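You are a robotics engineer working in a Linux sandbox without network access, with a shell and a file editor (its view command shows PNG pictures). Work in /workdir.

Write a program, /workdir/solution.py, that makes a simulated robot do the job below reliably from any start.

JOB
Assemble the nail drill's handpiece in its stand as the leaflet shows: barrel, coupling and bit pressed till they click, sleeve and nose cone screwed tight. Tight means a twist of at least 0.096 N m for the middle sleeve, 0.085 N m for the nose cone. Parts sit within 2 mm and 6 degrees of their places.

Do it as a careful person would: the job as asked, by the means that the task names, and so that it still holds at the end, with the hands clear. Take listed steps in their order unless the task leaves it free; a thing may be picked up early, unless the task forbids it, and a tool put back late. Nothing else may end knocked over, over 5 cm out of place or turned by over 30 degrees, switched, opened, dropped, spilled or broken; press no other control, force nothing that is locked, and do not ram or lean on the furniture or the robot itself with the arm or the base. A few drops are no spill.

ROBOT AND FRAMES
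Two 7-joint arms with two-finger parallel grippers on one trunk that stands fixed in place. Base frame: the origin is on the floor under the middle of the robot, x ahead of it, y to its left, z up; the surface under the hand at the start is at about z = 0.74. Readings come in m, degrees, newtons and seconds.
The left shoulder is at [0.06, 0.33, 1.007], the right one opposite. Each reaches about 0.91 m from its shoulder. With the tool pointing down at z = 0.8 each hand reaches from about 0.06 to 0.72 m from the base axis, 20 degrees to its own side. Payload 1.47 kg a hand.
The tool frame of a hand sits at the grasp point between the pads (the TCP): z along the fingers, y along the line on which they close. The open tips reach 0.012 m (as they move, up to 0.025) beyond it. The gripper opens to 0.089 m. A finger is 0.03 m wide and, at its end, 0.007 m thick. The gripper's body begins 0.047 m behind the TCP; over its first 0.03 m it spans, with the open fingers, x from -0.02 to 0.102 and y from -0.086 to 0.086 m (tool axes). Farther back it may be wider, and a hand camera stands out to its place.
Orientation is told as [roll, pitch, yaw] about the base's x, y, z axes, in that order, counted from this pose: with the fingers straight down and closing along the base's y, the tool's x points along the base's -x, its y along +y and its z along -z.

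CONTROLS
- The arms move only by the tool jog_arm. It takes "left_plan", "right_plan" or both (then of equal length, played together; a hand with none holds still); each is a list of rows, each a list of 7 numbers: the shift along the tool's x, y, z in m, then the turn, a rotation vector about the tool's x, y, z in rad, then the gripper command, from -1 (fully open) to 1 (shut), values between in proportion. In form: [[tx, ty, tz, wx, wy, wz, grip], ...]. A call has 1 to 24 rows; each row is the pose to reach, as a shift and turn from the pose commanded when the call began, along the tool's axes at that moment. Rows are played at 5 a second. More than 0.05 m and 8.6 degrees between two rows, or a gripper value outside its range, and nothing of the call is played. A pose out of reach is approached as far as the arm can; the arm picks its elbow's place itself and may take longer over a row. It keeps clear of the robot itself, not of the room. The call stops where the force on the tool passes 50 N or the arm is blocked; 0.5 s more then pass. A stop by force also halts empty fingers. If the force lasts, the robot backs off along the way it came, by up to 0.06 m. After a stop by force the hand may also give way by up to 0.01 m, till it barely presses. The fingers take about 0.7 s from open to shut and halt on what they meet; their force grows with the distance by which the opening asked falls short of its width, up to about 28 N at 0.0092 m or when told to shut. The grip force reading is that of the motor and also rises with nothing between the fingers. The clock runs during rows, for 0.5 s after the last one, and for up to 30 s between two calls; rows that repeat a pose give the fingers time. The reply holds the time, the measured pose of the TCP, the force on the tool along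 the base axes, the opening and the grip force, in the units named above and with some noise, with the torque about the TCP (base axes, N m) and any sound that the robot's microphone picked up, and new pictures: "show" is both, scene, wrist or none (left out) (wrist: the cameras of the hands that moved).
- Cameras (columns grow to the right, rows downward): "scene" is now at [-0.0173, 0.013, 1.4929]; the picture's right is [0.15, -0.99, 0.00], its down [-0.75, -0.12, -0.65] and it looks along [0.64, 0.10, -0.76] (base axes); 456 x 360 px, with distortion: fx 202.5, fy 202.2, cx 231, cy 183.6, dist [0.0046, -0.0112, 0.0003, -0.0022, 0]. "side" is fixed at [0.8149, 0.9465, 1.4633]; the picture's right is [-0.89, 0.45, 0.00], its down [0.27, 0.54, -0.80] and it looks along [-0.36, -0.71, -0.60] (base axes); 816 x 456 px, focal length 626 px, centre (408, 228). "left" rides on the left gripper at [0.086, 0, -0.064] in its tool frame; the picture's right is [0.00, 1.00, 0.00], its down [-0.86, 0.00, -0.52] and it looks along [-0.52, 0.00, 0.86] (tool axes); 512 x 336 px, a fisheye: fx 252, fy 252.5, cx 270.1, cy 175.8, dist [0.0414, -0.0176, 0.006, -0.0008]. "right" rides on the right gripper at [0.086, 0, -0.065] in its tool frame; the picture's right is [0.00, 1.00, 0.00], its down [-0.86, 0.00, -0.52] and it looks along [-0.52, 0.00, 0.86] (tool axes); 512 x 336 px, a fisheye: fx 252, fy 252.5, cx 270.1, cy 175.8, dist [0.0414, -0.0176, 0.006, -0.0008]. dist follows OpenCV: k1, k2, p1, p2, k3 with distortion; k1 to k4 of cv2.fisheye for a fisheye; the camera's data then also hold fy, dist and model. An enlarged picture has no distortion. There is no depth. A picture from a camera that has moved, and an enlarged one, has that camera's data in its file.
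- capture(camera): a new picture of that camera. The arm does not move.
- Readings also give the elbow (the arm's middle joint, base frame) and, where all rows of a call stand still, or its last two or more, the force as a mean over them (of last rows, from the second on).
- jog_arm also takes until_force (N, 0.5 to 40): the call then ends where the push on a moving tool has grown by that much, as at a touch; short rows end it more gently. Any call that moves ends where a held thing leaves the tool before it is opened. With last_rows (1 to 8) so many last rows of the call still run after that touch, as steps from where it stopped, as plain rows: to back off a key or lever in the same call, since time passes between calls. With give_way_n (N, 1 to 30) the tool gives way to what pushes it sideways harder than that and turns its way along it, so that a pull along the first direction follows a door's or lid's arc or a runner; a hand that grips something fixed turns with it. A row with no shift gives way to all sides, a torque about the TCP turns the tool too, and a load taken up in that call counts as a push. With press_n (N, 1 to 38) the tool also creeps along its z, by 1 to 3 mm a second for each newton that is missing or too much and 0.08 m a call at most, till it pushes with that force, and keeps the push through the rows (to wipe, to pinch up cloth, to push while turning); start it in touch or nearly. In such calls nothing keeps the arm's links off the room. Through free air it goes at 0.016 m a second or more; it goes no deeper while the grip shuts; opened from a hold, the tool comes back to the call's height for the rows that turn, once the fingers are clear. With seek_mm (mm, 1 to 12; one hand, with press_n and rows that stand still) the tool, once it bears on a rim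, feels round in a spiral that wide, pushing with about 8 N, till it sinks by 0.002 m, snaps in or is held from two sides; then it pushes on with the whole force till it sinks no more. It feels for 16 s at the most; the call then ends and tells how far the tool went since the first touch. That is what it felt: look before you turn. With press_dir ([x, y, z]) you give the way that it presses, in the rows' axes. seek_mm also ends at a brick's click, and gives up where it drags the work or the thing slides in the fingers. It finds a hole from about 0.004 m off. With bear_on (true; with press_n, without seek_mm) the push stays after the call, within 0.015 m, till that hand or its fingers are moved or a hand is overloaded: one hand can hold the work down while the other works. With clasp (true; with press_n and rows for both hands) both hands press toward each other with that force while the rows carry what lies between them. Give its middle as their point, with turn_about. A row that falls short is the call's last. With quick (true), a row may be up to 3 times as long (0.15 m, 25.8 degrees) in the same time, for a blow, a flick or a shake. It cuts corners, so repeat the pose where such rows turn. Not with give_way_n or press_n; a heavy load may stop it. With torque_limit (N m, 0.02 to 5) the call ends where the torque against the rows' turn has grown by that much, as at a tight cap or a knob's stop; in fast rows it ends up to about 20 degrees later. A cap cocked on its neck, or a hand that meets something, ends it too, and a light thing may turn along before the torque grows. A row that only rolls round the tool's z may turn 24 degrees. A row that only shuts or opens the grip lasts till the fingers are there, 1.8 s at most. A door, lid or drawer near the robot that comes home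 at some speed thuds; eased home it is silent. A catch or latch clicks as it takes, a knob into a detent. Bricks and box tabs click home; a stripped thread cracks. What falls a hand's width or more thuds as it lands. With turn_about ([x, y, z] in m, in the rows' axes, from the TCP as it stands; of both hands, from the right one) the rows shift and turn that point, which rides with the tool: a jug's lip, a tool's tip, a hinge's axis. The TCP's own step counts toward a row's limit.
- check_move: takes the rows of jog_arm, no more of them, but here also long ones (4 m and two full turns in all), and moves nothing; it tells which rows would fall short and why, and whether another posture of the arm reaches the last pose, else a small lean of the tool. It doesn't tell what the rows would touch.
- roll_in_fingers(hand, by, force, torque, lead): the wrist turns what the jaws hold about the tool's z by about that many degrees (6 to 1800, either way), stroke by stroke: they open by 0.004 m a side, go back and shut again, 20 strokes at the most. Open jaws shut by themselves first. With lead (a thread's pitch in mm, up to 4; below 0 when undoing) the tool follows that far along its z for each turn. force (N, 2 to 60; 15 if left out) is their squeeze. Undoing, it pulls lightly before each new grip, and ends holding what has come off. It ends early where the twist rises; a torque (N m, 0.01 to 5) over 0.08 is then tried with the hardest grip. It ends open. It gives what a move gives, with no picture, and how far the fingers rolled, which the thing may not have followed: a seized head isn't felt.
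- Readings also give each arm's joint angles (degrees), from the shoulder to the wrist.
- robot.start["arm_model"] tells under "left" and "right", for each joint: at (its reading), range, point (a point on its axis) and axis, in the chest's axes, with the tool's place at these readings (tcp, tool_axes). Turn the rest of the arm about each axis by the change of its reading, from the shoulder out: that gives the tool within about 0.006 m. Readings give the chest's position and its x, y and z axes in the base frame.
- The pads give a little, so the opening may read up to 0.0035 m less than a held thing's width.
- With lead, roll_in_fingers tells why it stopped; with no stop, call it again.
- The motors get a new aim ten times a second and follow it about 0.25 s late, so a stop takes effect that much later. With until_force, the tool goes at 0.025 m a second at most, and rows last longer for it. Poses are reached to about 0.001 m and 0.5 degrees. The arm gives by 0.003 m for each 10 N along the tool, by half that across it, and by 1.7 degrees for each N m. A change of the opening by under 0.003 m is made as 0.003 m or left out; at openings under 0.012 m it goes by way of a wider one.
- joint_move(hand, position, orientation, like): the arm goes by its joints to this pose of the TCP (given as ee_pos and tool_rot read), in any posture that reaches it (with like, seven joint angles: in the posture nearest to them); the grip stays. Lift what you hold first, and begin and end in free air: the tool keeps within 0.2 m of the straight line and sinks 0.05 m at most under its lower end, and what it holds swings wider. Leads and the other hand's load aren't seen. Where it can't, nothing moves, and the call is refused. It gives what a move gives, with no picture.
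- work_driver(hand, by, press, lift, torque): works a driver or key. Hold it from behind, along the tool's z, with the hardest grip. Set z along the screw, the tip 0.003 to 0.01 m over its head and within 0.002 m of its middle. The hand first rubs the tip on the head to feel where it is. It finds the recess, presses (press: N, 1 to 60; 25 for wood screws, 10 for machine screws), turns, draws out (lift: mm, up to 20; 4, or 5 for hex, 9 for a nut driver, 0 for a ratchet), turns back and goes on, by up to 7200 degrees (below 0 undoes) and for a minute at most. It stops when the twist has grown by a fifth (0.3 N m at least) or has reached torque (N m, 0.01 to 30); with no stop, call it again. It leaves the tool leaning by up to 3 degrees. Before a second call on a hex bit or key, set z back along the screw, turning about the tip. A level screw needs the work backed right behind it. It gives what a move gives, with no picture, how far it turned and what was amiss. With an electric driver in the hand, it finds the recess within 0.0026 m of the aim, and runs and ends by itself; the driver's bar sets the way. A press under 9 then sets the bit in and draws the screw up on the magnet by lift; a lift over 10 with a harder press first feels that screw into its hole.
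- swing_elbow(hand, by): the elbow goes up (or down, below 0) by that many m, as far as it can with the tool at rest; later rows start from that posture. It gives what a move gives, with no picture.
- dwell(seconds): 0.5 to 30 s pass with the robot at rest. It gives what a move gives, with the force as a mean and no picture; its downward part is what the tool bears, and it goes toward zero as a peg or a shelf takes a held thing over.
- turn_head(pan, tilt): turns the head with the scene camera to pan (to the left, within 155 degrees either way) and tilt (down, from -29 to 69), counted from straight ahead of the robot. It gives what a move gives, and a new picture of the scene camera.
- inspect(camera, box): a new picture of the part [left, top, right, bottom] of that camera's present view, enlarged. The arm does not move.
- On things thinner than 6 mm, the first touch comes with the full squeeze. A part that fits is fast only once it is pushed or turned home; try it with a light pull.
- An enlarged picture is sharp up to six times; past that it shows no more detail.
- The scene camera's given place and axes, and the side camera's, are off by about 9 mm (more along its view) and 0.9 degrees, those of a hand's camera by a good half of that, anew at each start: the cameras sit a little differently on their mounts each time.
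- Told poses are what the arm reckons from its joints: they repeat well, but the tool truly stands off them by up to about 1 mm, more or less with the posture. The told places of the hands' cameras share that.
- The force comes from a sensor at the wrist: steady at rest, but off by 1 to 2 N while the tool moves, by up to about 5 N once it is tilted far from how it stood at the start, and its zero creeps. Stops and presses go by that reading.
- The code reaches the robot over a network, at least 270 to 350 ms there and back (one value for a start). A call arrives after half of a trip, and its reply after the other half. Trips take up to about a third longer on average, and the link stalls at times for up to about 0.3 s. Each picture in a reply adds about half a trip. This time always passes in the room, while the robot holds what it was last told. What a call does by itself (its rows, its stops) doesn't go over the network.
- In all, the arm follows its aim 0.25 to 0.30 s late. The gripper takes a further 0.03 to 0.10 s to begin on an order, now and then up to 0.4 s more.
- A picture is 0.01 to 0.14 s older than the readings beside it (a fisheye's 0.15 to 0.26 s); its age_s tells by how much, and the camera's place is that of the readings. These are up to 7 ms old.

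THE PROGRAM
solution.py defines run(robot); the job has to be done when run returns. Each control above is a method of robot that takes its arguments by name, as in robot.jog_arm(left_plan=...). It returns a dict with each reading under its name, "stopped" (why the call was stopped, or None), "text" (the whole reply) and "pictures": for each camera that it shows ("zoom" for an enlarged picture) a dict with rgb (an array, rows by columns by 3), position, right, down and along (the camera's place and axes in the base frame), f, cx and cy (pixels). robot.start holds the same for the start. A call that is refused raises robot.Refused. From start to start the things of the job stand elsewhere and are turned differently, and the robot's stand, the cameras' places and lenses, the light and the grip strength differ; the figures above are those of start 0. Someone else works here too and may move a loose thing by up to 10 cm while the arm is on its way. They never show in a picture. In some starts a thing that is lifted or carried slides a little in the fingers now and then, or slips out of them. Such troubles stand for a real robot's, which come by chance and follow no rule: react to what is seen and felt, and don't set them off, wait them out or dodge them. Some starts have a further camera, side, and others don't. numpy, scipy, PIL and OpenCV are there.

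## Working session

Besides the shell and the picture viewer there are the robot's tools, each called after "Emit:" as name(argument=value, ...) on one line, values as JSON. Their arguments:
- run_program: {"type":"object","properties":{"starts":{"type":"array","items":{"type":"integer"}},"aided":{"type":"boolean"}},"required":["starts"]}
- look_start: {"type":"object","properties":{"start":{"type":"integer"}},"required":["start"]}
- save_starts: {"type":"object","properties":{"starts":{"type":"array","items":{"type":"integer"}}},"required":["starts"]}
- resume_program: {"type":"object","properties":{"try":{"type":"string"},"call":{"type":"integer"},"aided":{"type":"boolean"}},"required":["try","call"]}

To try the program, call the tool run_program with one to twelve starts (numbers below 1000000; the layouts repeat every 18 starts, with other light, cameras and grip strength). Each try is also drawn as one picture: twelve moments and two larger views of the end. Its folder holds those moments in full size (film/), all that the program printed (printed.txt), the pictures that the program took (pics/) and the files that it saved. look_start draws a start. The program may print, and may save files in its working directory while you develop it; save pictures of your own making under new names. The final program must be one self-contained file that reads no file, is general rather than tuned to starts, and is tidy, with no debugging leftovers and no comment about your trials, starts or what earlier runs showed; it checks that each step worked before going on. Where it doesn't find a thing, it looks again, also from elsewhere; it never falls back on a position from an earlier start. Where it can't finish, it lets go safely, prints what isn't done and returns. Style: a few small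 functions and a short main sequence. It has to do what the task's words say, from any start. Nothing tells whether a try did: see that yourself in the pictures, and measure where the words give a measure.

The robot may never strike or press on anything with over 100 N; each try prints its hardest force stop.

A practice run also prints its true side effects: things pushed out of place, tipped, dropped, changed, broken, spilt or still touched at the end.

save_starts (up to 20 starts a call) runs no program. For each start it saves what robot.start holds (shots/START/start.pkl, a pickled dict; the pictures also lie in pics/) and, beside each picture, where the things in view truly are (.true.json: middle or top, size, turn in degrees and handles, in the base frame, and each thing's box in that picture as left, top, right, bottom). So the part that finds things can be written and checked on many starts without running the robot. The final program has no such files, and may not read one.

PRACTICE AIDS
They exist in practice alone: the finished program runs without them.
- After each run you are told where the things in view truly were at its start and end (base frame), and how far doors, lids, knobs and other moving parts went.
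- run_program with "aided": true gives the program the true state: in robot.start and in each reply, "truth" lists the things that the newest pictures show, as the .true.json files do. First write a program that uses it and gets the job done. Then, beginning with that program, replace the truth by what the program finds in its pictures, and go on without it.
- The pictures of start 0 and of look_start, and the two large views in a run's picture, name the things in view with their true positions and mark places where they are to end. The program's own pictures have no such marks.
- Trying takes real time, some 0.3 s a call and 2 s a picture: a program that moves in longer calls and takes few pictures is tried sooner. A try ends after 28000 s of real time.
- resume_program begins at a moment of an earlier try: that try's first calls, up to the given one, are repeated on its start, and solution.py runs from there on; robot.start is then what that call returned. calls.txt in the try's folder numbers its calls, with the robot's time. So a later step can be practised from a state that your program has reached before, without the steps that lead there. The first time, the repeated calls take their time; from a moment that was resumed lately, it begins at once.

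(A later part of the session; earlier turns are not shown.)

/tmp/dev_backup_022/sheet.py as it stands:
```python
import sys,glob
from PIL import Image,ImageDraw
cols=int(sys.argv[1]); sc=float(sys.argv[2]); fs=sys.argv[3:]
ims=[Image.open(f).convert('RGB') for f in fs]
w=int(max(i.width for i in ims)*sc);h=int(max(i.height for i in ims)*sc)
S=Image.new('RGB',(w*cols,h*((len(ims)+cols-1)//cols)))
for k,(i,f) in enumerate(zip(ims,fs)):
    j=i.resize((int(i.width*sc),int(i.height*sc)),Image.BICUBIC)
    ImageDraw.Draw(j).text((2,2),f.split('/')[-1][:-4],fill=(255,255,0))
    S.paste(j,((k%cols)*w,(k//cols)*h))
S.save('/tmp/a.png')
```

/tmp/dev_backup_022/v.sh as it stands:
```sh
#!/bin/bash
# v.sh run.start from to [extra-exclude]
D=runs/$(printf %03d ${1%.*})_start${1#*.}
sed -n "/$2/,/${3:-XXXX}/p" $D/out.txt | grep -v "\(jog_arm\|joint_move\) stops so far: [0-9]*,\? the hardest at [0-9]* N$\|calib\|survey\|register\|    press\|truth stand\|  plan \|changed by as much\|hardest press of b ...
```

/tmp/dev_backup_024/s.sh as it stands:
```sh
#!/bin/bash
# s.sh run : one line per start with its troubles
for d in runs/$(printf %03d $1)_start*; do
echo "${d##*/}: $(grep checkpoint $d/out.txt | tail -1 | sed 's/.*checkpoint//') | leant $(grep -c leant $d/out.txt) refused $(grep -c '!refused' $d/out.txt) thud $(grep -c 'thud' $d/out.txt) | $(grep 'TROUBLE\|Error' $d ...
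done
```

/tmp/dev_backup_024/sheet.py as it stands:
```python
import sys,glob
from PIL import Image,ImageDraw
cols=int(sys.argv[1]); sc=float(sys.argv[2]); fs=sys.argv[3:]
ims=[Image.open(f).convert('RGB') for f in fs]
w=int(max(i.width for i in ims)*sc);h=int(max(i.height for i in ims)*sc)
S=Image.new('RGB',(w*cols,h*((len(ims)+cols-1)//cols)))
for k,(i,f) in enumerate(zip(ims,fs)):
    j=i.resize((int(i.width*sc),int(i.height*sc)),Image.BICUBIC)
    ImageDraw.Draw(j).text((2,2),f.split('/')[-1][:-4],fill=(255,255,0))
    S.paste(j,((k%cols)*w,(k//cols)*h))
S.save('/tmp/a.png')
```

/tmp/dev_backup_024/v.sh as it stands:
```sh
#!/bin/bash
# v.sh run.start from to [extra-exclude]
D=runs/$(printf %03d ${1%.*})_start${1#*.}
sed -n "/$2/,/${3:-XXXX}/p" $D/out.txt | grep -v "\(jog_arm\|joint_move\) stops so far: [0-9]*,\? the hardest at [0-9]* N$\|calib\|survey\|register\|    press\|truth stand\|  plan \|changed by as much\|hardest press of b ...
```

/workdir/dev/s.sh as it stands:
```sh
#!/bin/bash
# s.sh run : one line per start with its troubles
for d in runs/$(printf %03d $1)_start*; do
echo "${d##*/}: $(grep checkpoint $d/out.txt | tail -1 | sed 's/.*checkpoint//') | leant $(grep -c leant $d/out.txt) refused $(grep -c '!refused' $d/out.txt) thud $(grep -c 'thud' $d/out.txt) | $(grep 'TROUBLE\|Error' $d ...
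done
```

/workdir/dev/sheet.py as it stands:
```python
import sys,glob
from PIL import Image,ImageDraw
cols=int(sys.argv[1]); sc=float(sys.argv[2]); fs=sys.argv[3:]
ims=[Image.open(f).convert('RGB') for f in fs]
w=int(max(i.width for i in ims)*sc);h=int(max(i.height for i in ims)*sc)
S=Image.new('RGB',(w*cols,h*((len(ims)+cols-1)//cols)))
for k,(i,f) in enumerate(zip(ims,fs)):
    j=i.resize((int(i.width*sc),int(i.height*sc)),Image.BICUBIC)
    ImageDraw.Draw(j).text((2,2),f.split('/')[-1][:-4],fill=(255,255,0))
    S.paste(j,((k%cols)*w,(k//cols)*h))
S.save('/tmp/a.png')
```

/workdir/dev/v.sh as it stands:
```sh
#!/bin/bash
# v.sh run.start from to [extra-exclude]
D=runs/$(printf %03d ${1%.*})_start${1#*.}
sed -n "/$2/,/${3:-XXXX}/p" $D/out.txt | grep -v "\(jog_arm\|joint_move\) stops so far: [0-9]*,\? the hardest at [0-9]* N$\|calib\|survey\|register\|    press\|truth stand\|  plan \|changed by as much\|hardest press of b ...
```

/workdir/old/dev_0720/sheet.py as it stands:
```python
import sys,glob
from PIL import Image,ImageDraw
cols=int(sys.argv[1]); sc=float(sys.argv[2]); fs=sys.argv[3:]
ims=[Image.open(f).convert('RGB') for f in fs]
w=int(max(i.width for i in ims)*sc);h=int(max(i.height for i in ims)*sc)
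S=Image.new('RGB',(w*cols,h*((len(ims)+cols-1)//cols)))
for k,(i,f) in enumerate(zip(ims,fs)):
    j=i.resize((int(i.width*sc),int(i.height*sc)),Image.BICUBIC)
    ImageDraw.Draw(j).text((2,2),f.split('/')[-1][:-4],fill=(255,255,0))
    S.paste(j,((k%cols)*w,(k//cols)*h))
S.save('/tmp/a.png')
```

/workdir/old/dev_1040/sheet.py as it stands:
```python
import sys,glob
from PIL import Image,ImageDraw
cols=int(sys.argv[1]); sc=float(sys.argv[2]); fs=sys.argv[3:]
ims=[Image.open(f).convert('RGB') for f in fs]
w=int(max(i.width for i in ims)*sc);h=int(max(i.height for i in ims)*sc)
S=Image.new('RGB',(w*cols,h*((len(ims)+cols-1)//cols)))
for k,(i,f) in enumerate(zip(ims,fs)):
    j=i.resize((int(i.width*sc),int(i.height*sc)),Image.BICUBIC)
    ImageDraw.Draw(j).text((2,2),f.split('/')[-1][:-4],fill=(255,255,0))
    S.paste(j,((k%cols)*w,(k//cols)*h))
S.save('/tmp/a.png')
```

Emit:
run_program(starts=[41,30,32,35,36,38,42,43,44,46,37,45], aided=true)

```text
start 41: the program ran to its end; ended at 1483 s after 604 calls; force stops 0; side effects: none; picture: runs/026_start41/film.png
truly, at the start (base frame, m): handpiece stand middle [0.618, 0.033, 0.772], turned 17.0 degrees; drill motor middle [0.548, 0.19, 0.783], turned 145.0 degrees; ball bearing middle [0.643, -0.099, 0.76], turned -89.0 degrees; chuck spindle middle [0.643, -0.164, 0.777], turned -90.0 degrees; lock ring middle [0.639, -0.276, 0.758], turned 98.0 degrees; handpiece barrel middle [0.79, 0.264, 0.753], turned -10.0 degrees; shaft coupling middle [0.588, -0.075, 0.755], turned 174.0 degrees; middle sleeve middle [0.679, 0.172, 0.763], turned -73.0 degrees; nose cone middle [0.572, -0.169, 0.763], turned 165.0 degrees; carbide barrel bit middle [0.559, -0.199, 0.769], turned -89.0 degrees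; pink t-shirt middle [0.699, -0.417, 0.784], its own corners (two of the hem, then the upper outer ends) [[0.605, -0.425, 0.743], [0.709, -0.399, 0.742], [0.618, -0.546, 0.752], [0.63, -0.358, 0.741]], the middle of its top edge [0.809, -0.449, 0.745], 12% lying open; handpiece lesson board middle [0.592, 0.001, 0.755], turned -90.0 degrees
truly, at the end (base frame, m): handpiece stand middle [0.618, 0.034, 0.772], turned 17.0 degrees; drill motor middle [0.618, 0.034, 0.813], turned 110.0 degrees; ball bearing middle [0.618, 0.033, 0.886], turned -98.0 degrees; chuck spindle middle [0.618, 0.033, 0.879], turned -55.0 degrees; lock ring middle [0.618, 0.034, 0.868], turned 159.0 degrees; handpiece barrel middle [0.618, 0.034, 0.797], turned 91.0 degrees; shaft coupling middle [0.618, 0.034, 0.848], turned 9.0 degrees; middle sleeve middle [0.618, 0.034, 0.852], turned 110.0 degrees; nose cone middle [0.618, 0.034, 0.892], turned 175.0 degrees; carbide barrel bit middle [0.617, 0.033, 0.914], turned -60.0 degrees; pink t-shirt middle [0.699, -0.417, 0.784], its own corners (two of the hem, then the upper outer ends) [[0.605, -0.425, 0.743], [0.709, -0.399, 0.742], [0.618, -0.546, 0.752], [0.63, -0.358, 0.741]], the middle of its top edge [0.809, -0.449, 0.745], 12% lying open
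Trouble: the fingers missed the coupling.
The handpiece is assembled.

start 30: the program ran to its end; ended at 1507 s after 614 calls; force stops 0; side effects: none; picture: runs/026_start30/film.png
truly, at the start (base frame, m): handpiece stand middle [0.684, -0.054, 0.772], turned -165.0 degrees; drill motor middle [0.789, 0.231, 0.774], turned 155.0 degrees; ball bearing middle [0.692, -0.15, 0.76], turned -90.0 degrees; chuck spindle middle [0.692, -0.215, 0.777], turned -90.0 degrees; lock ring middle [0.612, -0.159, 0.758], turned 58.0 degrees; handpiece barrel middle [0.587, 0.156, 0.762], turned 79.0 degrees; shaft coupling middle [0.667, 0.149, 0.755], turned -108.0 degrees; middle sleeve middle [0.767, 0.091, 0.754], turned 2.0 degrees; nose cone middle [0.529, -0.196, 0.754], turned -28.0 degrees; carbide barrel bit middle [0.606, -0.25, 0.769], turned -90.0 degrees; handpiece lesson board middle [0.642, -0.05, 0.755], turned -90.0 degrees
truly, at the end (base frame, m): handpiece stand middle [0.684, -0.054, 0.772], turned -165.0 degrees; drill motor middle [0.684, -0.054, 0.813], turned 118.0 degrees; ball bearing middle [0.684, -0.055, 0.886], turned -95.0 degrees; chuck spindle middle [0.684, -0.055, 0.879], turned -63.0 degrees; lock ring middle [0.683, -0.055, 0.868], turned 23.0 degrees; handpiece barrel middle [0.684, -0.054, 0.797], turned 149.0 degrees; shaft coupling middle [0.684, -0.054, 0.848], turned -127.0 degrees; middle sleeve middle [0.684, -0.054, 0.852], turned -97.0 degrees; nose cone middle [0.684, -0.055, 0.892], turned -68.0 degrees; carbide barrel bit middle [0.683, -0.055, 0.914], turned 164.0 degrees
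Trouble: the fingers missed the coupling.
Trouble: the left hand cannot get there.
Trouble: the left hand cannot get there.
The handpiece is assembled.

start 32: the program ran to its end; ended at 2316 s after 1009 calls; force stops 0; side effects: none; picture: runs/026_start32/film.png
truly, at the start (base frame, m): handpiece stand middle [0.61, 0.105, 0.772], turned -108.0 degrees; drill motor middle [0.589, 0.45, 0.774], turned 92.0 degrees; ball bearing middle [0.642, 0.0, 0.76], turned -90.0 degrees; chuck spindle middle [0.642, -0.065, 0.777], turned -90.0 degrees; lock ring middle [0.621, -0.189, 0.754], turned 39.0 degrees; handpiece barrel middle [0.555, 0.373, 0.762], turned 72.0 degrees; shaft coupling middle [0.707, 0.156, 0.746], turned -46.0 degrees; middle sleeve middle [0.671, 0.22, 0.763], turned 177.0 degrees; nose cone middle [0.515, -0.042, 0.763], turned 28.0 degrees; carbide barrel bit middle [0.556, -0.1, 0.769], turned -90.0 degrees; handpiece lesson board middle [0.592, 0.1, 0.755], turned -90.0 degrees; pink t-shirt middle [0.699, -0.317, 0.784], its own corners (two of the hem, then the upper outer ends) [[0.605, -0.325, 0.743], [0.709, -0.299, 0.742], [0.618, -0.446, 0.752], [0.63, -0.258, 0.741]], the middle of its top edge [0.809, -0.349, 0.745], 12% lying open; leaflet middle [0.855, 0.092, 0.873], turned -92.0 degrees
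truly, at the end (base frame, m): handpiece stand middle [0.61, 0.105, 0.772], turned -108.0 degrees; drill motor middle [0.609, 0.106, 0.814], turned 31.0 degrees; ball bearing middle [0.607, 0.109, 0.886], turned -101.0 degrees; chuck spindle middle [0.607, 0.108, 0.88], turned -100.0 degrees; lock ring middle [0.607, 0.108, 0.868], turned -164.0 degrees; handpiece barrel middle [0.609, 0.106, 0.797], turned 103.0 degrees; shaft coupling middle [0.608, 0.107, 0.848], turned 108.0 degrees; middle sleeve middle [0.608, 0.107, 0.852], turned 165.0 degrees; nose cone middle [0.432, -0.001, 0.754], turned -134.0 degrees; carbide barrel bit middle [0.556, -0.1, 0.769], turned -90.0 degrees; pink t-shirt middle [0.699, -0.317, 0.784], its own corners (two of the hem, then the upper outer ends) [[0.605, -0.325, 0.743], [0.709, -0.299, 0.742], [0.618, -0.446, 0.752], [0.63, -0.258, 0.741]], the middle of its top edge [0.809, -0.349, 0.745], 12% lying open
Trouble: the middle sleeve is not where it was.
Trouble: the middle sleeve is not where it was.
Trouble: the middle sleeve is not where it was.
Trouble: the middle sleeve is not where it was.
Trouble: the middle sleeve is not where it was.
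Trouble: the middle sleeve is not where it was.
Trouble: the middle sleeve is not where it was.
Trouble: the middle sleeve is not where it was.
Trouble: the middle sleeve is not where it was.
Trouble: the middle sleeve is not where it was.
Not fitted: nose cone, bit

start 35: the program ran to its end; ended at 1734 s after 748 calls; force stops 0; side effects: none; picture: runs/026_start35/film.png
truly, at the start (base frame, m): handpiece stand middle [0.671, -0.001, 0.772], turned -90.0 degrees; drill motor middle [0.752, 0.292, 0.774], turned 107.0 degrees; ball bearing middle [0.711, -0.101, 0.76], turned -90.0 degrees; chuck spindle middle [0.711, -0.166, 0.777], turned -90.0 degrees; lock ring middle [0.578, -0.028, 0.758], turned -1.0 degrees; handpiece barrel middle [0.63, 0.242, 0.762], turned -76.0 degrees; shaft coupling middle [0.661, 0.079, 0.755], turned -48.0 degrees; middle sleeve middle [0.674, 0.123, 0.763], turned -88.0 degrees; nose cone middle [0.582, -0.075, 0.763], turned 162.0 degrees; carbide barrel bit middle [0.625, -0.201, 0.769], turned -90.0 degrees
truly, at the end (base frame, m): handpiece stand middle [0.671, -0.001, 0.772], turned -90.0 degrees; drill motor middle [0.67, -0.001, 0.813], turned 72.0 degrees; ball bearing middle [0.669, -0.001, 0.886], turned -80.0 degrees; chuck spindle middle [0.669, -0.001, 0.88], turned -93.0 degrees; lock ring middle [0.669, -0.001, 0.868], turned -2.0 degrees; handpiece barrel middle [0.67, -0.001, 0.797], turned 112.0 degrees; shaft coupling middle [0.67, -0.001, 0.848], turned 92.0 degrees; middle sleeve middle [0.67, -0.001, 0.852], turned 158.0 degrees; nose cone middle [0.669, 0.0, 0.896], turned 153.0 degrees; carbide barrel bit middle [0.624, -0.201, 0.769], turned -90.0 degrees
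Trouble: the nose cone is not where it was.
Trouble: the left hand cannot get there.
Trouble: the left hand cannot get there.
Trouble: the left hand cannot get there.
Trouble: the left hand cannot get there.
Trouble: the left hand cannot get there.
Trouble: the left hand cannot get there.
Trouble: the left hand cannot get there.
Trouble: the left hand cannot get there.
Trouble: the left hand cannot get there.
Not fitted: nose cone, bit

start 36: the program ran to its end; ended at 1756 s after 755 calls; force stops 0; side effects: none; picture: runs/026_start36/film.png
truly, at the start (base frame, m): handpiece stand middle [0.652, 0.15, 0.772], turned -90.0 degrees; drill motor middle [0.617, 0.354, 0.783], turned -39.0 degrees; ball bearing middle [0.692, 0.05, 0.76], turned -90.0 degrees; chuck spindle middle [0.692, -0.015, 0.777], turned -90.0 degrees; lock ring middle [0.735, -0.118, 0.758], turned -78.0 degrees; handpiece barrel middle [0.698, 0.413, 0.762], turned -119.0 degrees; shaft coupling middle [0.735, 0.124, 0.755], turned -99.0 degrees; middle sleeve middle [0.749, 0.228, 0.761], turned -5.0 degrees; nose cone middle [0.699, -0.158, 0.752], turned 168.0 degrees; carbide barrel bit middle [0.606, -0.05, 0.769], turned -90.0 degrees; handpiece lesson board middle [0.642, 0.15, 0.755], turned -90.0 degrees; pink t-shirt middle [0.749, -0.267, 0.784], its own corners (two of the hem, then the upper outer ends) [[0.655, -0.275, 0.743], [0.759, -0.249, 0.742], [0.668, -0.396, 0.752], [0.68, -0.208, 0.741]], the middle of its top edge [0.859, -0.299, 0.745], 12% lying open
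truly, at the end (base frame, m): handpiece stand middle [0.652, 0.15, 0.772], turned -90.0 degrees; drill motor middle [0.651, 0.15, 0.813], turned -109.0 degrees; ball bearing middle [0.652, 0.15, 0.886], turned -106.0 degrees; chuck spindle middle [0.651, 0.15, 0.879], turned -122.0 degrees; lock ring middle [0.652, 0.15, 0.868], turned 0.0 degrees; handpiece barrel middle [0.652, 0.15, 0.797], turned 93.0 degrees; shaft coupling middle [0.651, 0.15, 0.848], turned 97.0 degrees; middle sleeve middle [0.652, 0.15, 0.852], turned 98.0 degrees; nose cone middle [0.652, 0.15, 0.892], turned 172.0 degrees; carbide barrel bit middle [0.651, 0.15, 0.914], turned -75.0 degrees
Trouble: the nose cone does not go in.
The handpiece is assembled.

start 38: the program ran to its end; ended at 1435 s after 590 calls; force stops 0; side effects: none; picture: runs/026_start38/film.png
truly, at the start (base frame, m): handpiece stand middle [0.602, 0.0, 0.772], turned -90.0 degrees; drill motor middle [0.619, 0.225, 0.783], turned -112.0 degrees; ball bearing middle [0.642, -0.1, 0.76], turned -90.0 degrees; chuck spindle middle [0.642, -0.165, 0.777], turned -90.0 degrees; lock ring middle [0.508, -0.165, 0.758], turned 18.0 degrees; handpiece barrel middle [0.631, 0.323, 0.753], turned -16.0 degrees; shaft coupling middle [0.705, 0.022, 0.749], turned 15.0 degrees; middle sleeve middle [0.71, 0.077, 0.753], turned 11.0 degrees; nose cone middle [0.51, -0.017, 0.763], turned 140.0 degrees; carbide barrel bit middle [0.556, -0.2, 0.769], turned -90.0 degrees; handpiece lesson board middle [0.592, 0.0, 0.755], turned -90.0 degrees
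truly, at the end (base frame, m): handpiece stand middle [0.602, 0.0, 0.772], turned -90.0 degrees; drill motor middle [0.602, 0.001, 0.813], turned -145.0 degrees; ball bearing middle [0.602, 0.001, 0.886], turned -109.0 degrees; chuck spindle middle [0.602, 0.001, 0.88], turned -84.0 degrees; lock ring middle [0.602, 0.001, 0.868], turned 22.0 degrees; handpiece barrel middle [0.602, 0.0, 0.797], turned 112.0 degrees; shaft coupling middle [0.602, 0.001, 0.848], turned 77.0 degrees; middle sleeve middle [0.602, 0.001, 0.852], turned 28.0 degrees; nose cone middle [0.602, 0.001, 0.892], turned 131.0 degrees; carbide barrel bit middle [0.601, 0.001, 0.914], turned 138.0 degrees; pink t-shirt middle [0.699, -0.417, 0.784], its own corners (two of the hem, then the upper outer ends) [[0.605, -0.425, 0.743], [0.709, -0.399, 0.742], [0.618, -0.546, 0.752], [0.63, -0.358, 0.741]], the middle of its top edge [0.809, -0.449, 0.745], 12% lying open
The handpiece is assembled.

start 42: the program ran to its end; ended at 2403 s after 935 calls; force stops 0; side effects: none; picture: runs/026_start42/film.png
truly, at the start (base frame, m): handpiece stand middle [0.602, 0.1, 0.772], turned -90.0 degrees; drill motor middle [0.685, 0.341, 0.783], turned -26.0 degrees; ball bearing middle [0.642, 0.0, 0.76], turned -90.0 degrees; chuck spindle middle [0.642, -0.065, 0.777], turned -90.0 degrees; lock ring middle [0.509, 0.005, 0.758], turned -91.0 degrees; handpiece barrel middle [0.597, 0.369, 0.762], turned 13.0 degrees; shaft coupling middle [0.715, 0.08, 0.746], turned 26.0 degrees; middle sleeve middle [0.716, 0.167, 0.754], turned 14.0 degrees; nose cone middle [0.726, -0.145, 0.751], turned -40.0 degrees; carbide barrel bit middle [0.556, -0.1, 0.769], turned -90.0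 degrees; handpiece lesson board middle [0.592, 0.1, 0.755], turned -90.0 degrees
truly, at the end (base frame, m): handpiece stand middle [0.602, 0.1, 0.772], turned -90.0 degrees; drill motor middle [0.603, 0.1, 0.814], turned -77.0 degrees; ball bearing middle [0.603, 0.101, 0.886], turned -78.0 degrees; chuck spindle middle [0.603, 0.1, 0.88], turned -105.0 degrees; lock ring middle [0.603, 0.1, 0.868], turned -67.0 degrees; handpiece barrel middle [0.602, 0.1, 0.797], turned 128.0 degrees; shaft coupling middle [0.603, 0.1, 0.848], turned 82.0 degrees; middle sleeve middle [0.603, 0.1, 0.852], turned 66.0 degrees; nose cone middle [0.603, 0.1, 0.892], turned 139.0 degrees; carbide barrel bit middle [0.556, -0.1, 0.769], turned -90.0 degrees; pink t-shirt middle [0.699, -0.317, 0.784], its own corners (two of the hem, then the upper outer ends) [[0.605, -0.325, 0.743], [0.709, -0.299, 0.742], [0.618, -0.446, 0.752], [0.63, -0.258, 0.741]], the middle of its top edge [0.809, -0.349, 0.745], 12% lying open
truly, parts that move: pink box inner wall turns from 90 (shut) to 0 (open) degrees: 0 at the start, 0 to 0 on the way, 0 at the end; pink box wall top turns from 90 (shut) to 0 (open) degrees: -0 at the start, -0 to -0 on the way, -0 at the end
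Trouble: the nose cone does not go in.

start 43: the program ran to its end; ended at 997 s after 391 calls; force stops 1, the hardest at 50 N; side effects: none; picture: runs/026_start43/film.png
truly, at the start (base frame, m): handpiece stand middle [0.602, 0.05, 0.772], turned -90.0 degrees; drill motor middle [0.542, 0.307, 0.783], turned 3.0 degrees; ball bearing middle [0.642, -0.05, 0.76], turned -90.0 degrees; chuck spindle middle [0.642, -0.115, 0.777], turned -90.0 degrees; lock ring middle [0.535, -0.12, 0.758], turned 6.0 degrees; handpiece barrel middle [0.658, 0.351, 0.753], turned 13.0 degrees; shaft coupling middle [0.707, 0.149, 0.746], turned -95.0 degrees; middle sleeve middle [0.618, 0.241, 0.763], turned -86.0 degrees; nose cone middle [0.577, 0.19, 0.763], turned -147.0 degrees; carbide barrel bit middle [0.556, -0.15, 0.769], turned -90.0 degrees; handpiece lesson board middle [0.592, 0.05, 0.755], turned -90.0 degrees; pink t-shirt middle [0.699, -0.367, 0.784], its own corners (two of the hem, then the upper outer ends) [[0.605, -0.375, 0.743], [0.709, -0.349, 0.742], [0.618, -0.496, 0.752], [0.63, -0.308, 0.741]], the middle of its top edge [0.809, -0.399, 0.745], 12% lying open
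truly, at the end (base frame, m): handpiece stand middle [0.602, 0.05, 0.772], turned -90.0 degrees; drill motor middle [0.602, 0.05, 0.813], turned -8.0 degrees; ball bearing middle [0.642, -0.05, 0.76], turned -90.0 degrees; chuck spindle middle [0.642, -0.115, 0.777], turned -90.0 degrees; lock ring middle [0.535, -0.12, 0.758], turned 6.0 degrees; handpiece barrel middle [0.602, 0.05, 0.797], turned 132.0 degrees; shaft coupling middle [0.707, 0.149, 0.746], turned -95.0 degrees; middle sleeve middle [0.618, 0.241, 0.763], turned -86.0 degrees; nose cone middle [0.577, 0.19, 0.763], turned -147.0 degrees; carbide barrel bit middle [0.556, -0.15, 0.769], turned -90.0 degrees; pink t-shirt middle [0.699, -0.367, 0.784], its own corners (two of the hem, then the upper outer ends) [[0.605, -0.375, 0.743], [0.709, -0.349, 0.742], [0.618, -0.496, 0.752], [0.63, -0.308, 0.741]], the middle of its top edge [0.809, -0.399, 0.745], 12% lying open
Trouble: no way was found to take the coupling.
Trouble: no way was found to take the coupling.
Trouble: no way was found to take the coupling.
Trouble: no way was found to take the coupling.
Trouble: no way was found to take the coupling.
Trouble: no way was found to take the coupling.
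Trouble: no way was found to take the coupling.
Trouble: no way was found to take the coupling.
Trouble: no way was found to take the coupling.
Trouble: no way was found to take the coupling.
Not fitted: coupling, middle sleeve, bearing, spindle, lock ring, nose cone, bit

start 44: the program ran to its end; ended at 2405 s after 964 calls; force stops 0; side effects: none; picture: runs/026_start44/film.png
truly, at the start (base frame, m): handpiece stand middle [0.652, 0.05, 0.772], turned -90.0 degrees; drill motor middle [0.769, 0.372, 0.774], turned -132.0 degrees; ball bearing middle [0.692, -0.05, 0.76], turned -90.0 degrees; chuck spindle middle [0.692, -0.115, 0.777], turned -90.0 degrees; lock ring middle [0.591, -0.098, 0.758], turned 143.0 degrees; handpiece barrel middle [0.637, 0.328, 0.762], turned -111.0 degrees; shaft coupling middle [0.649, -0.055, 0.755], turned -65.0 degrees; middle sleeve middle [0.649, 0.17, 0.763], turned -39.0 degrees; nose cone middle [0.608, -0.043, 0.763], turned 113.0 degrees; carbide barrel bit middle [0.606, -0.15, 0.769], turned -90.0 degrees; handpiece lesson board middle [0.642, 0.05, 0.755], turned -90.0 degrees
truly, at the end (base frame, m): handpiece stand middle [0.652, 0.05, 0.772], turned -90.0 degrees; drill motor middle [0.652, 0.05, 0.813], turned 147.0 degrees; ball bearing middle [0.652, 0.05, 0.888], turned -74.0 degrees; chuck spindle middle [0.692, -0.115, 0.777], turned -90.0 degrees; lock ring middle [0.591, -0.098, 0.758], turned 143.0 degrees; handpiece barrel middle [0.652, 0.05, 0.797], turned 83.0 degrees; shaft coupling middle [0.652, 0.05, 0.848], turned 82.0 degrees; middle sleeve middle [0.652, 0.05, 0.852], turned 72.0 degrees; nose cone middle [0.608, -0.043, 0.763], turned 113.0 degrees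; carbide barrel bit middle [0.606, -0.15, 0.769], turned -90.0 degrees; pink t-shirt middle [0.749, -0.367, 0.784], its own corners (two of the hem, then the upper outer ends) [[0.655, -0.375, 0.743], [0.759, -0.349, 0.742], [0.668, -0.496, 0.752], [0.68, -0.308, 0.741]], the middle of its top edge [0.859, -0.399, 0.745], 12% lying open
Trouble: the bearing was not made out from above.
Trouble: the bearing was not made out from above.
Trouble: the bearing was not made out from above.
Trouble: the bearing could not be fetched.

start 46: the program ran to its end; ended at 2176 s after 951 calls; force stops 0; side effects: none; picture: runs/026_start46/film.png
truly, at the start (base frame, m): handpiece stand middle [0.602, 0.0, 0.772], turned -90.0 degrees; drill motor middle [0.603, 0.226, 0.783], turned 144.0 degrees; ball bearing middle [0.642, -0.1, 0.76], turned -90.0 degrees; chuck spindle middle [0.642, -0.165, 0.777], turned -90.0 degrees; lock ring middle [0.687, -0.237, 0.758], turned -131.0 degrees; handpiece barrel middle [0.705, 0.356, 0.753], turned -100.0 degrees; shaft coupling middle [0.706, 0.204, 0.746], turned -74.0 degrees; middle sleeve middle [0.611, 0.136, 0.763], turned -103.0 degrees; nose cone middle [0.66, -0.31, 0.752], turned -3.0 degrees; carbide barrel bit middle [0.556, -0.2, 0.769], turned -90.0 degrees; handpiece lesson board middle [0.592, 0.0, 0.755], turned -90.0 degrees; pink t-shirt middle [0.699, -0.417, 0.784], its own corners (two of the hem, then the upper outer ends) [[0.605, -0.425, 0.743], [0.709, -0.399, 0.742], [0.618, -0.546, 0.752], [0.63, -0.358, 0.741]], the middle of its top edge [0.809, -0.449, 0.745], 12% lying open
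truly, at the end (base frame, m): 
truly, parts that move: red desk lamp lower arm turns from -35 (shut) to 35 (open) degrees: 0 at the start, 0 to 0 on the way, 0 at the end; red desk lamp swivel turns from -150 (shut) to 150 (open) degrees: -0 at the start, -0 to -0 on the way, -0 at the end; television remote next button slides from 0 (shut) to 2 (open) mm: -0 at the start, -0 to -0 on the way, -0 at the end
Trouble: the fingers missed the coupling.
Trouble: the nose cone was not made out in the fingers.
Trouble: the fingers missed the nose cone.
Trouble: the fingers missed the nose cone.
Trouble: the fingers missed the nose cone.
Trouble: the fingers missed the nose cone.
Trouble: the fingers missed the nose cone.
Trouble: the fingers missed the nose cone.
Trouble: the fingers missed the nose cone.
Trouble: the fingers missed the nose cone.
Trouble: the fingers missed the nose cone.
Not fitted: nose cone, bit

start 37: the program ran to its end; ended at 1510 s after 625 calls; force stops 0; side effects: none; picture: runs/026_start37/film.png
truly, at the start (base frame, m): handpiece stand middle [0.663, -0.072, 0.772], turned 0.0 degrees; drill motor middle [0.687, 0.243, 0.774], turned 158.0 degrees; ball bearing middle [0.652, -0.154, 0.76], turned -90.0 degrees; chuck spindle middle [0.652, -0.219, 0.777], turned -90.0 degrees; lock ring middle [0.52, -0.078, 0.758], turned -144.0 degrees; handpiece barrel middle [0.638, 0.285, 0.753], turned 66.0 degrees; shaft coupling middle [0.73, 0.013, 0.746], turned 35.0 degrees; middle sleeve middle [0.609, 0.056, 0.763], turned -47.0 degrees; nose cone middle [0.435, -0.159, 0.751], turned -82.0 degrees; handpiece lesson board middle [0.603, -0.053, 0.755], turned -90.0 degrees; pink t-shirt middle [0.699, -0.467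, 0.784], its own corners (two of the hem, then the upper outer ends) [[0.605, -0.475, 0.743], [0.709, -0.449, 0.742], [0.618, -0.596, 0.752], [0.63, -0.408, 0.741]], the middle of its top edge [0.809, -0.499, 0.745], 12% lying open
truly, at the end (base frame, m): handpiece stand middle [0.663, -0.071, 0.772], turned 0.0 degrees; drill motor middle [0.663, -0.071, 0.813], turned 143.0 degrees; ball bearing middle [0.663, -0.072, 0.886], turned -74.0 degrees; chuck spindle middle [0.663, -0.072, 0.879], turned -45.0 degrees; lock ring middle [0.663, -0.071, 0.868], turned 73.0 degrees; handpiece barrel middle [0.663, -0.071, 0.797], turned 132.0 degrees; shaft coupling middle [0.663, -0.071, 0.848], turned 73.0 degrees; middle sleeve middle [0.663, -0.072, 0.852], turned -127.0 degrees; nose cone middle [0.663, -0.072, 0.892], turned -98.0 degrees; carbide barrel bit middle [0.663, -0.072, 0.914], turned 95.0 degrees; pink t-shirt middle [0.699, -0.467, 0.784], its own corners (two of the hem, then the upper outer ends) [[0.605, -0.475, 0.743], [0.709, -0.449, 0.742], [0.618, -0.596, 0.752], [0.63, -0.408, 0.741]], the middle of its top edge [0.809, -0.499, 0.745], 12% lying open
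Trouble: the coupling is upside down.
The handpiece is assembled.

start 45: the program ran to its end; ended at 1538 s after 633 calls; force stops 0; side effects: none; picture: runs/026_start45/film.png
truly, at the start (base frame, m): handpiece stand middle [0.608, 0.002, 0.772], turned -89.0 degrees; drill motor middle [0.613, 0.349, 0.774], turned -151.0 degrees; ball bearing middle [0.649, -0.098, 0.76], turned -89.0 degrees; chuck spindle middle [0.649, -0.163, 0.777], turned -89.0 degrees; lock ring middle [0.52, -0.095, 0.758], turned -14.0 degrees; handpiece barrel middle [0.54, 0.2, 0.762], turned 96.0 degrees; shaft coupling middle [0.622, 0.139, 0.755], turned -138.0 degrees; middle sleeve middle [0.683, 0.168, 0.763], turned -79.0 degrees; nose cone middle [0.533, -0.178, 0.763], turned -166.0 degrees; handpiece lesson board middle [0.598, 0.002, 0.755], turned -89.0 degrees; pink t-shirt middle [0.699, -0.417, 0.784], its own corners (two of the hem, then the upper outer ends) [[0.605, -0.425, 0.743], [0.709, -0.399, 0.742], [0.618, -0.546, 0.752], [0.63, -0.358, 0.741]], the middle of its top edge [0.809, -0.449, 0.745], 12% lying open
truly, at the end (base frame, m): handpiece stand middle [0.607, 0.002, 0.772], turned -90.0 degrees; drill motor middle [0.607, 0.002, 0.813], turned 144.0 degrees; ball bearing middle [0.607, 0.001, 0.886], turned -67.0 degrees; chuck spindle middle [0.606, 0.001, 0.88], turned -90.0 degrees; lock ring middle [0.606, 0.001, 0.868], turned 24.0 degrees; handpiece barrel middle [0.607, 0.002, 0.797], turned -134.0 degrees; shaft coupling middle [0.606, 0.002, 0.848], turned 80.0 degrees; middle sleeve middle [0.607, 0.002, 0.852], turned 89.0 degrees; nose cone middle [0.606, 0.001, 0.892], turned -106.0 degrees; carbide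 barrel bit middle [0.606, 0.001, 0.915], turned -61.0 degrees; pink t-shirt middle [0.699, -0.417, 0.784], its own corners (two of the hem, then the upper outer ends) [[0.605, -0.425, 0.743], [0.709, -0.399, 0.742], [0.618, -0.546, 0.752], [0.63, -0.358, 0.741]], the middle of its top edge [0.809, -0.449, 0.745], 12% lying open
Trouble: the coupling is upside down.
The handpiece is assembled.
```

```bash
cd /workdir; dev/s.sh 26; echo; W=150 dev/v.sh 26.32 "done lock" "XXXX" "closed\|lifted\|last look\|at grasp" | head -14; grep "register" runs/026_start32/out.txt | sed -E 's/([0-9]\.[0-9]{2})[0-9]+/\1/g' | cut -c1-120 | tail -32
```

```text
026_start30:  610 done bit t 1496.3 | leant 0 refused 0 thud 0 | 1 the fingers missed the coupling;2 the left hand cannot get there;
026_start32:  503 done lock ring t 1169.0 | leant 0 refused 0 thud 0 | 10 the middle sleeve is not where it was;
026_start35:  477 done lock ring t 1143.2 | leant 0 refused 0 thud 0 | 1 the nose cone is not where it was;9 the left hand cannot get there;
026_start36:  750 done bit t 1742.4 | leant 0 refused 1 thud 0 | 1 the nose cone does not go in;
026_start37:  620 done bit t 1497.2 | leant 0 refused 1 thud 0 | 1 the coupling is upside down;
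026_start38:  586 done bit t 1423.1 | leant 0 refused 0 thud 0 | 
026_start41:  600 done bit t 1469.1 | leant 0 refused 0 thud 0 | 1 the fingers missed the coupling;
026_start42:  925 done nose cone t 2379.3 | leant 0 refused 0 thud 0 | 1 the nose cone does not go in;1     if r.get('time', 0) > 2400: raise SystemError('time ca;1 SystemError: time cap;
026_start43:  210 done motor t 517.5 | leant 0 refused 0 thud 0 | 10 no way was found to take the coupling;
026_start44:  469 done middle sleeve t 1194.4 | leant 0 refused 0 thud 0 | 3 the bearing was not made out from above;1 the bearing could not be fetched;1     if r.get('time', 0) > 2400: raise SystemError('time ca;1 SystemError: time cap;
026_start45:  629 done bit t 1524.1 | leant 0 refused 0 thud 0 | 1 the coupling is upside down;
026_start46:  595 done lock ring t 1423.8 | leant 0 refused 0 thud 0 | 1 the fingers missed the coupling;1 the nose cone was not made out in the fingers;9 the fingers missed the nose cone;

== checkpoint 503 done lock ring t 1169.0
grasp left 0.034 [[0.0 -0.0 -1.0] [-0.0 0.0 0.029]] direct
TROUBLE the middle sleeve is not where it was
truth nose cone [0.609 0.104 0.936] yaw -2.0 tilt 1 [0.921 0.95]
put down [-0.757 0.022 0.332] [-0.4 -0.3 0.5]
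examine right [0.431 -0.000 0.754] nose cone 0.258
#544 found nose cone 0.34 alt 0.05 flip 0.10 err 1.3 tilt 0/0 [0.431 -0.001 0.754] [0.01 -0.01 1.0]
grasp left 0.034 [[-0.0 0.0 -1.0] [-0.0 0.0 0.029]] direct
TROUBLE the middle sleeve is not where it was
truth nose cone [0.61 0.105 0.936] yaw 54.0 tilt 0 [0.922 0.951]
put down [0.224 0.397 0.237] [-1.7 1.0 4.8]
examine left [0.432 0.000 0.754] nose cone 0.329
#625 found nose cone 0.34 alt 0.06 flip 0.10 err 0.3 tilt 0/0 [0.432 0.0 0.754] [0.01 0.01 1.0]
grasp left 0.034 [[0.0 -0.0 -1.0] [0.0 0.0 0.029]] direct
1550     register middle sleeve 0.28 [-0.10, 0.09, 0.69] 0.33 from 169 -10
1564     register middle sleeve 0.41 [-0.23, 0.05, 0.09] 0.27 from -106 -7
1605     register middle sleeve 0.39 [-1.13, 0.37, -0.28] 0.12 from -106 -7
1686     register middle sleeve 0.43 [-4.10, 2.00, 0.29] 2.21 from 64 0
1728     register middle sleeve 0.26 [0.14, 1.24, 0.46] 0.66 from 169 -10
1741     register middle sleeve 0.28 [-3.50, 0.00, 0.79] 1.56 from -91 -2
1745     register middle sleeve 0.28 [-3.46, 0.01, 0.64] 1.65 from -91 -2
1758     register middle sleeve 0.43 [0.02, 1.38, -0.00] 0.62 from 179 -2
1794     register middle sleeve 0.45 [0.02, 1.87, 0.20] 0.97 from 179 -2
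1839     register middle sleeve 0.40 [-3.56, 1.79, 0.35] 1.63 from 64 -8
1851     register middle sleeve 0.33 [0.54, 1.64, -0.44] 0.81 from 164 -8
1889     register middle sleeve 0.39 [0.96, 3.08, -0.49] 1.57 from 164 -8
1941     register middle sleeve 0.27 [0.61, 3.29, 0.05] 1.87 from 169 -10
1954     register middle sleeve 0.17 [-3.89, -0.24, 1.69] 0.42 from -91 -10
2045     register middle sleeve 0.32 [0.55, 2.91, -0.08] 1.73 from 170 -10
2055     register middle sleeve 0.15 [-3.42, 0.41, 1.29] 0.47 from -101 -10
2203     register middle sleeve 0.28 [0.51, 2.94, 0.18] 1.63 from 170 -10
2213     register middle sleeve 0.16 [-3.67, -0.13, 1.03] 1.81 from -91 -10
2301     register middle sleeve 0.29 [0.60, 2.99, -0.18] 1.90 from 169 -10
2312     register middle sleeve 0.16 [-3.16, -0.16, 1.18] 0.59 from -91 -10
2401     register middle sleeve 0.26 [0.64, 3.23, -0.20] 2.04 from 169 -10
2413     register middle sleeve 0.15 [-3.74, 0.49, 1.20] 0.79 from -101 -10
2565     register middle sleeve 0.27 [0.51, 3.04, 0.30] 1.92 from 169 -10
2577     register middle sleeve 0.15 [-3.09, -0.15, 1.12] 0.15 from -91 -10
2657     register middle sleeve 0.29 [0.49, 2.88, 0.28] 1.85 from 169 -10
2668     register middle sleeve 0.17 [-3.93, -0.28, 1.88] 1.60 from -91 -10
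2760     register middle sleeve 0.26 [0.44, 2.98, 0.56] 1.91 from 170 -10
2771     register middle sleeve 0.15 [-3.60, 0.49, 1.12] 0.68 from -101 -10
2941     register middle sleeve 0.30 [0.61, 3.05, -0.18] 1.98 from 169 -10
2954     register middle sleeve 0.16 [-3.56, -0.17, 1.32] 1.51 from -91 -10
3054     register middle sleeve 0.28 [0.56, 3.09, 0.08] 1.77 from 169 -10
3066     register middle sleeve 0.16 [-3.33, 0.45, 0.96] 1.35 from -101 -10
```

```bash
cd /workdir; ls runs/026_start32/d_*nose* | head -5; rm -f /tmp/a.png; python3 dev/sheet.py 2 1.0 $(ls runs/026_start32/d_*insert_nose* | head -2); sed -n '/done middle/,/done lock/p' runs/026_start32/out.txt | grep -v "changed by as\|plan" | sed -E 's/([0-9]\.[0-9]{3})[0-9]+/\1/g; s/, / /g' | cut -c1-110 | grep "press\|lowered\|wiggled\|over\|truth\|off c" | head -50
```

```text
runs/026_start32/d_510_pick_nose_cone.jpg
runs/026_start32/d_526_insert_nose_cone.jpg
runs/026_start32/d_550_pick_nose_cone.jpg
runs/026_start32/d_566_insert_nose_cone.jpg
runs/026_start32/d_628_pick_nose_cone.jpg
1575   lowered to [0.764 -0.277 132.025] [-0.2 -0.4 1.2]
1575    truth bearing [0.61 0.105 0.888] yaw -100.0 tilt 1 [0.884 0.892]
1588   wiggled to [0.429 -0.283 131.827] [-0.8 -0.3 4.9]
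1588    truth bearing [0.61 0.105 0.888] yaw -100.0 tilt 1 [0.884 0.892]
1593   lowered to [1.741 -0.453 129.334] [-1.2 -0.1 11.7]
1593    truth bearing [0.611 0.105 0.886] yaw -100.0 tilt 1 [0.882 0.89]
1605    truth bearing [0.61 0.105 0.886] yaw -100.0 tilt 1 [0.882 0.891]
1605    truth stand [0.61 0.105 0.772] yaw -108.0 tilt 0 [0.749 0.795]
1618   over left [-0.088 0.149 0.360] 0.348 -6.3
1618   off centre [1.048 -0.315] 0.418
1621     press [-0.547 0.134 3.969] [0.2 -0.2 0.3]
1622     press [-0.047 -0.065 0.969] [0.1 -0.2 0.1]
1624     press [0.153 -0.165 -0.630] [-0.6 0.6 2.9]
1627     press [0.353 -0.265 -0.730] [-0.9 1.1 6.4]
1630     press [1.453 -0.165 -0.930] [-0.4 0.2 11.3]
1633     press [1.753 -0.265 -0.930] [-2.2 1.0 15.3]
1636     press [2.053 -0.665 -1.030] [-2.4 1.5 20.2]
1640     press [2.253 -0.665 -1.030] [-2.5 1.0 23.9]
1644     press [2.453 -0.865 -1.130] [-3.0 1.6 28.8]
1649     press [2.753 -0.865 -1.030] [-2.8 1.0 32.3]
1653     press [2.753 -0.865 -1.130] [-2.8 1.5 35.8]
1656     press [2.653 -0.965 -1.130] [-1.8 1.4 36.6]
1659     press [2.653 -0.865 -1.130] [-2.5 0.8 39.1]
1662     press [2.453 -0.665 -1.130] [-1.7 0.6 40.2]
1665     press [2.353 -0.665 -1.130] [-2.0 0.8 41.6]
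1669     press [1.753 -0.665 -1.230] [-1.4 0.9 42.6]
1672     press [1.653 -0.665 -1.230] [-1.6 1.1 43.7]
1686    truth bearing [0.606 0.107 0.886] yaw -101.0 tilt 2 [0.882 0.891]
1686    truth stand [0.61 0.105 0.772] yaw -108.0 tilt 0 [0.749 0.795]
1782   lowered to [1.013 1.191 99.224] [-0.2 -1.0 2.8]
1782    truth spindle [0.607 0.108 0.88] yaw -97.0 tilt 0 [0.852 0.908]
1794    truth spindle [0.608 0.107 0.88] yaw -100.0 tilt 2 [0.851 0.908]
1794    truth stand [0.61 0.105 0.772] yaw -108.0 tilt 0 [0.749 0.795]
1879   lowered to [-0.210 0.107 107.384] [1.5 -2.6 2.9]
1879    truth lock ring [0.607 0.108 0.869] yaw -165.0 tilt 1 [0.86 0.878]
1889    truth lock ring [0.607 0.108 0.868] yaw -164.0 tilt 2 [0.859 0.878]
1889    truth stand [0.61 0.105 0.772] yaw -108.0 tilt 0 [0.749 0.795]
```

View /tmp/a.png

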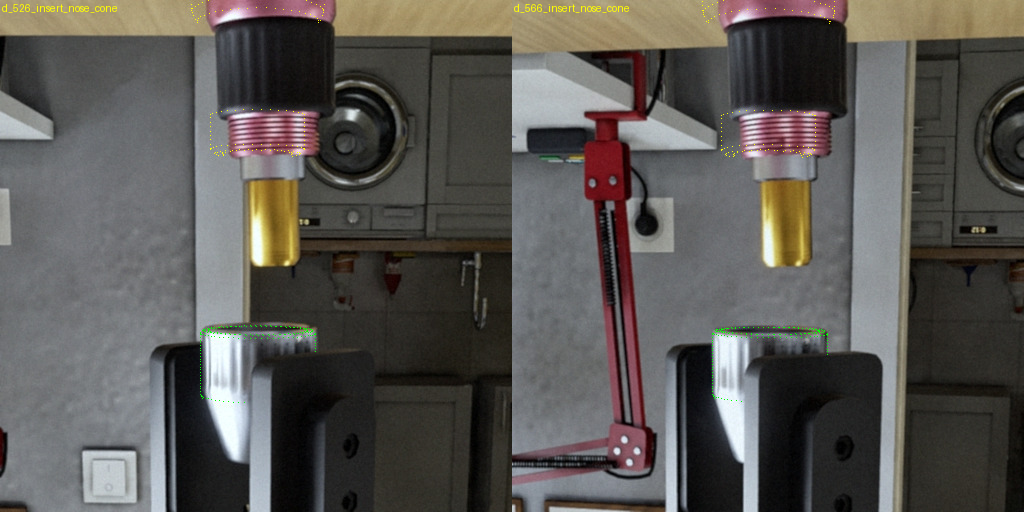

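```bash
cd /workdir; echo == 46; W=135 dev/v.sh 26.46 "done lock" "XXXX" "lifted" | head -30; echo == 44;  W=135 dev/v.sh 26.44 "done middle" "XXXX" "lifted\|closed" | head -34; for s in 41 30 46; do grep "at grasp.*stopped" runs/026_start$s/out.txt | cut -c1-70 | head -3; done
```

```text
== 46
== checkpoint 595 done lock ring t 1423.8
examine right [0.649 -0.301 0.758] nose cone 0.261
#606 found nose cone 0.21 alt 0.14 flip 0.11 err 14.0 tilt 72/107 [0.659 -0.297 0.756] [-0.07 0.95 0.3]
grasp right 0.034 [[-0.008 0.5 -0.866] [0.0 -0.012 0.028]] direct
last look 0.260 [-0.267 -0.044 -0.735] 0.422
at grasp [0.116 0.584 -0.010] [-1.0 -0.2 -0.6] None
closed 0.024 28.2 [-1.1 0.2 -0.1]
held [0.650 -1.531 0.243] tilt 0.674 score [0.11 0.11 0.1 0.11] off [1.033 -1.277]
held [-1.370 -0.923 0.838] tilt 0.622 score [0.1 0.09 0.1 0.1] off [-1.522 -0.605]
held [-0.181 -0.483 0.020] tilt 2.271 score [0.11 0.12 0.13 0.12] off [-0.258 -0.578]
TROUBLE the nose cone was not made out in the fingers
truth nose cone [0.603 0.0 0.915] yaw -54.0 tilt 179 [0.9 0.93]
put down [-0.036 0.151 14.6] [-0.8 -0.3 0.0]
examine right [0.432 -0.000 0.755] nose cone 0.284
#653 found nose cone 0.43 alt 0.06 flip 0.14 err 0.5 tilt 179/178 [0.432 -0.0 0.755] [0.0 -0.0 -1.0]
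grasp right 0.034 [[-0.062 0.964 0.259] [0.001 -0.018 0.005]] staged
last look 0.604 [-0.197 0.045 -0.601] 0.400
closed 0.033 0.0 [-0.1 -0.9 2.9]
TROUBLE the fingers missed the nose cone
truth nose cone [0.432 0.0 0.755] yaw 42.0 tilt 178 [0.74 0.769]
examine right [0.432 -0.000 0.755] nose cone 0.358
#716 found nose cone 0.41 alt 0.04 flip 0.13 err 1.0 tilt 179/178 [0.432 -0.0 0.754] [0.0 -0.0 -1.0]
grasp left 0.034 [[0.838 -0.481 0.259] [-0.016 0.009 0.005]] staged
last look 0.593 [0.464 0.411 -0.15] 0.487
closed 0.035 0.0 [4.0 1.6 5.5]
TROUBLE the fingers missed the nose cone
truth nose cone [0.432 0.0 0.755] yaw 42.0 tilt 178 [0.74 0.769]
examine right [0.432 -0.000 0.755] nose cone 0.369
#739 found nose cone 0.43 alt 0.04 flip 0.17 err 1.0 tilt 179/178 [0.432 -0.0 0.754] [0.0 0.0 -1.0]
grasp left 0.034 [[0.964 -0.066 0.259] [-0.018 0.001 0.005]] staged
== 44
== checkpoint 469 done middle sleeve t 1194.4
grasp right 0.023 [[-0.0 0.0 -1.0] [0.0 0.0 0.028]] direct
last look 0.552 [0.297 -0.350 0.288] 0.845
at grasp [-0.639 0.475 -0.122] [-0.3 -0.3 0.8] None
held [-1.369 0.048 -4.223] tilt 1.134 score [-0.0 0.26 0.26 0.26] off [-1.131 0.66]
held [-0.107 0.499 0.141] tilt 0.267 score [0.27 0.27 0.16 0.19] off [-1.660 0.437]
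#501 jog_arm right hand out of reach approached as far as the arm can: row 1 (row 1: the arm is stretched; short by 0.004 m and 1.0 deg
poised [-0.533 0.764 134.4] [-0.4 -0.6 1.0]
lowered to [-0.833 0.164 132.4] [-0.3 -0.7 1.2]
truth bearing [0.652 0.048 0.889] yaw -77.0 tilt 1 [0.885 0.893]
wiggled to [0.102 0.428 132.3] [-0.4 -0.9 4.4]
truth bearing [0.652 0.048 0.889] yaw -77.0 tilt 1 [0.885 0.893]
lowered to [0.896 0.875 131.9] [-1.2 -1.7 13.7]
truth bearing [0.653 0.049 0.889] yaw -77.0 tilt 3 [0.884 0.893]
#516 jog_arm right hand out of reach approached as far as the arm can: row 2 (row 2: the arm is stretched; short by 0.012 m and 0.0 deg
measured [0.074 -0.780 130.2] tilt 3.829 0.336
truth bearing [0.652 0.05 0.888] yaw -74.0 tilt 24 [0.881 0.895]
over left [0.261 1.670 0.656] 0.143 -4.0
TROUBLE the bearing was not made out from above
truth bearing [0.652 0.05 0.888] yaw -74.0 tilt 24 [0.881 0.895]
over left [-0.206 0.017 -0.048] 0.176 -3.7
TROUBLE the bearing was not made out from above
truth bearing [0.652 0.05 0.888] yaw -74.0 tilt 24 [0.881 0.895]
over left [1.287 -0.062 1.899] 0.152 25.8
TROUBLE the bearing was not made out from above
truth bearing [0.652 0.05 0.888] yaw -74.0 tilt 24 [0.881 0.895]
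loosen 0.146 [1.488 0.215 8.994] [-0.038 -0.204 -0.978]
examine left [0.651 0.049 0.782] bit 0.285
#592 found nose cone 0.11 alt 0.07 flip 0.09 err 96.0 tilt 70/0 [0.668 0.029 0.782] [0.18 -0.93 0.33]
examine left [0.557 0.061 0.758] spindle 0.207
#600 found spindle 0.11 alt 0.11 flip 0.11 err 239.2 tilt 91/0 [0.548 0.075 0.76] [-0.0 -1.0 -0.02]
examine right [0.553 -0.017 0.758] nose cone 0.213
#609 found nose cone 0.11 alt 0.16 flip 0.09 err 69.2 tilt 72/0 [0.541 -0.028 0.77] [-0.95 0.05 0.3]
examine left [0.557 0.104 0.758] bearing 0.253
1316   at grasp [0.0412, 0.0731, -5.7421] [0.0, 0.0, -0.6] stopped in 
2451   at grasp [1.4711, -0.1665, -23.7727] [-0.1, -0.9, 2.9] stopped 
2560   at grasp [1.7864, 0.229, -22.4727] [4.0, 1.6, 5.5] stopped in r
```

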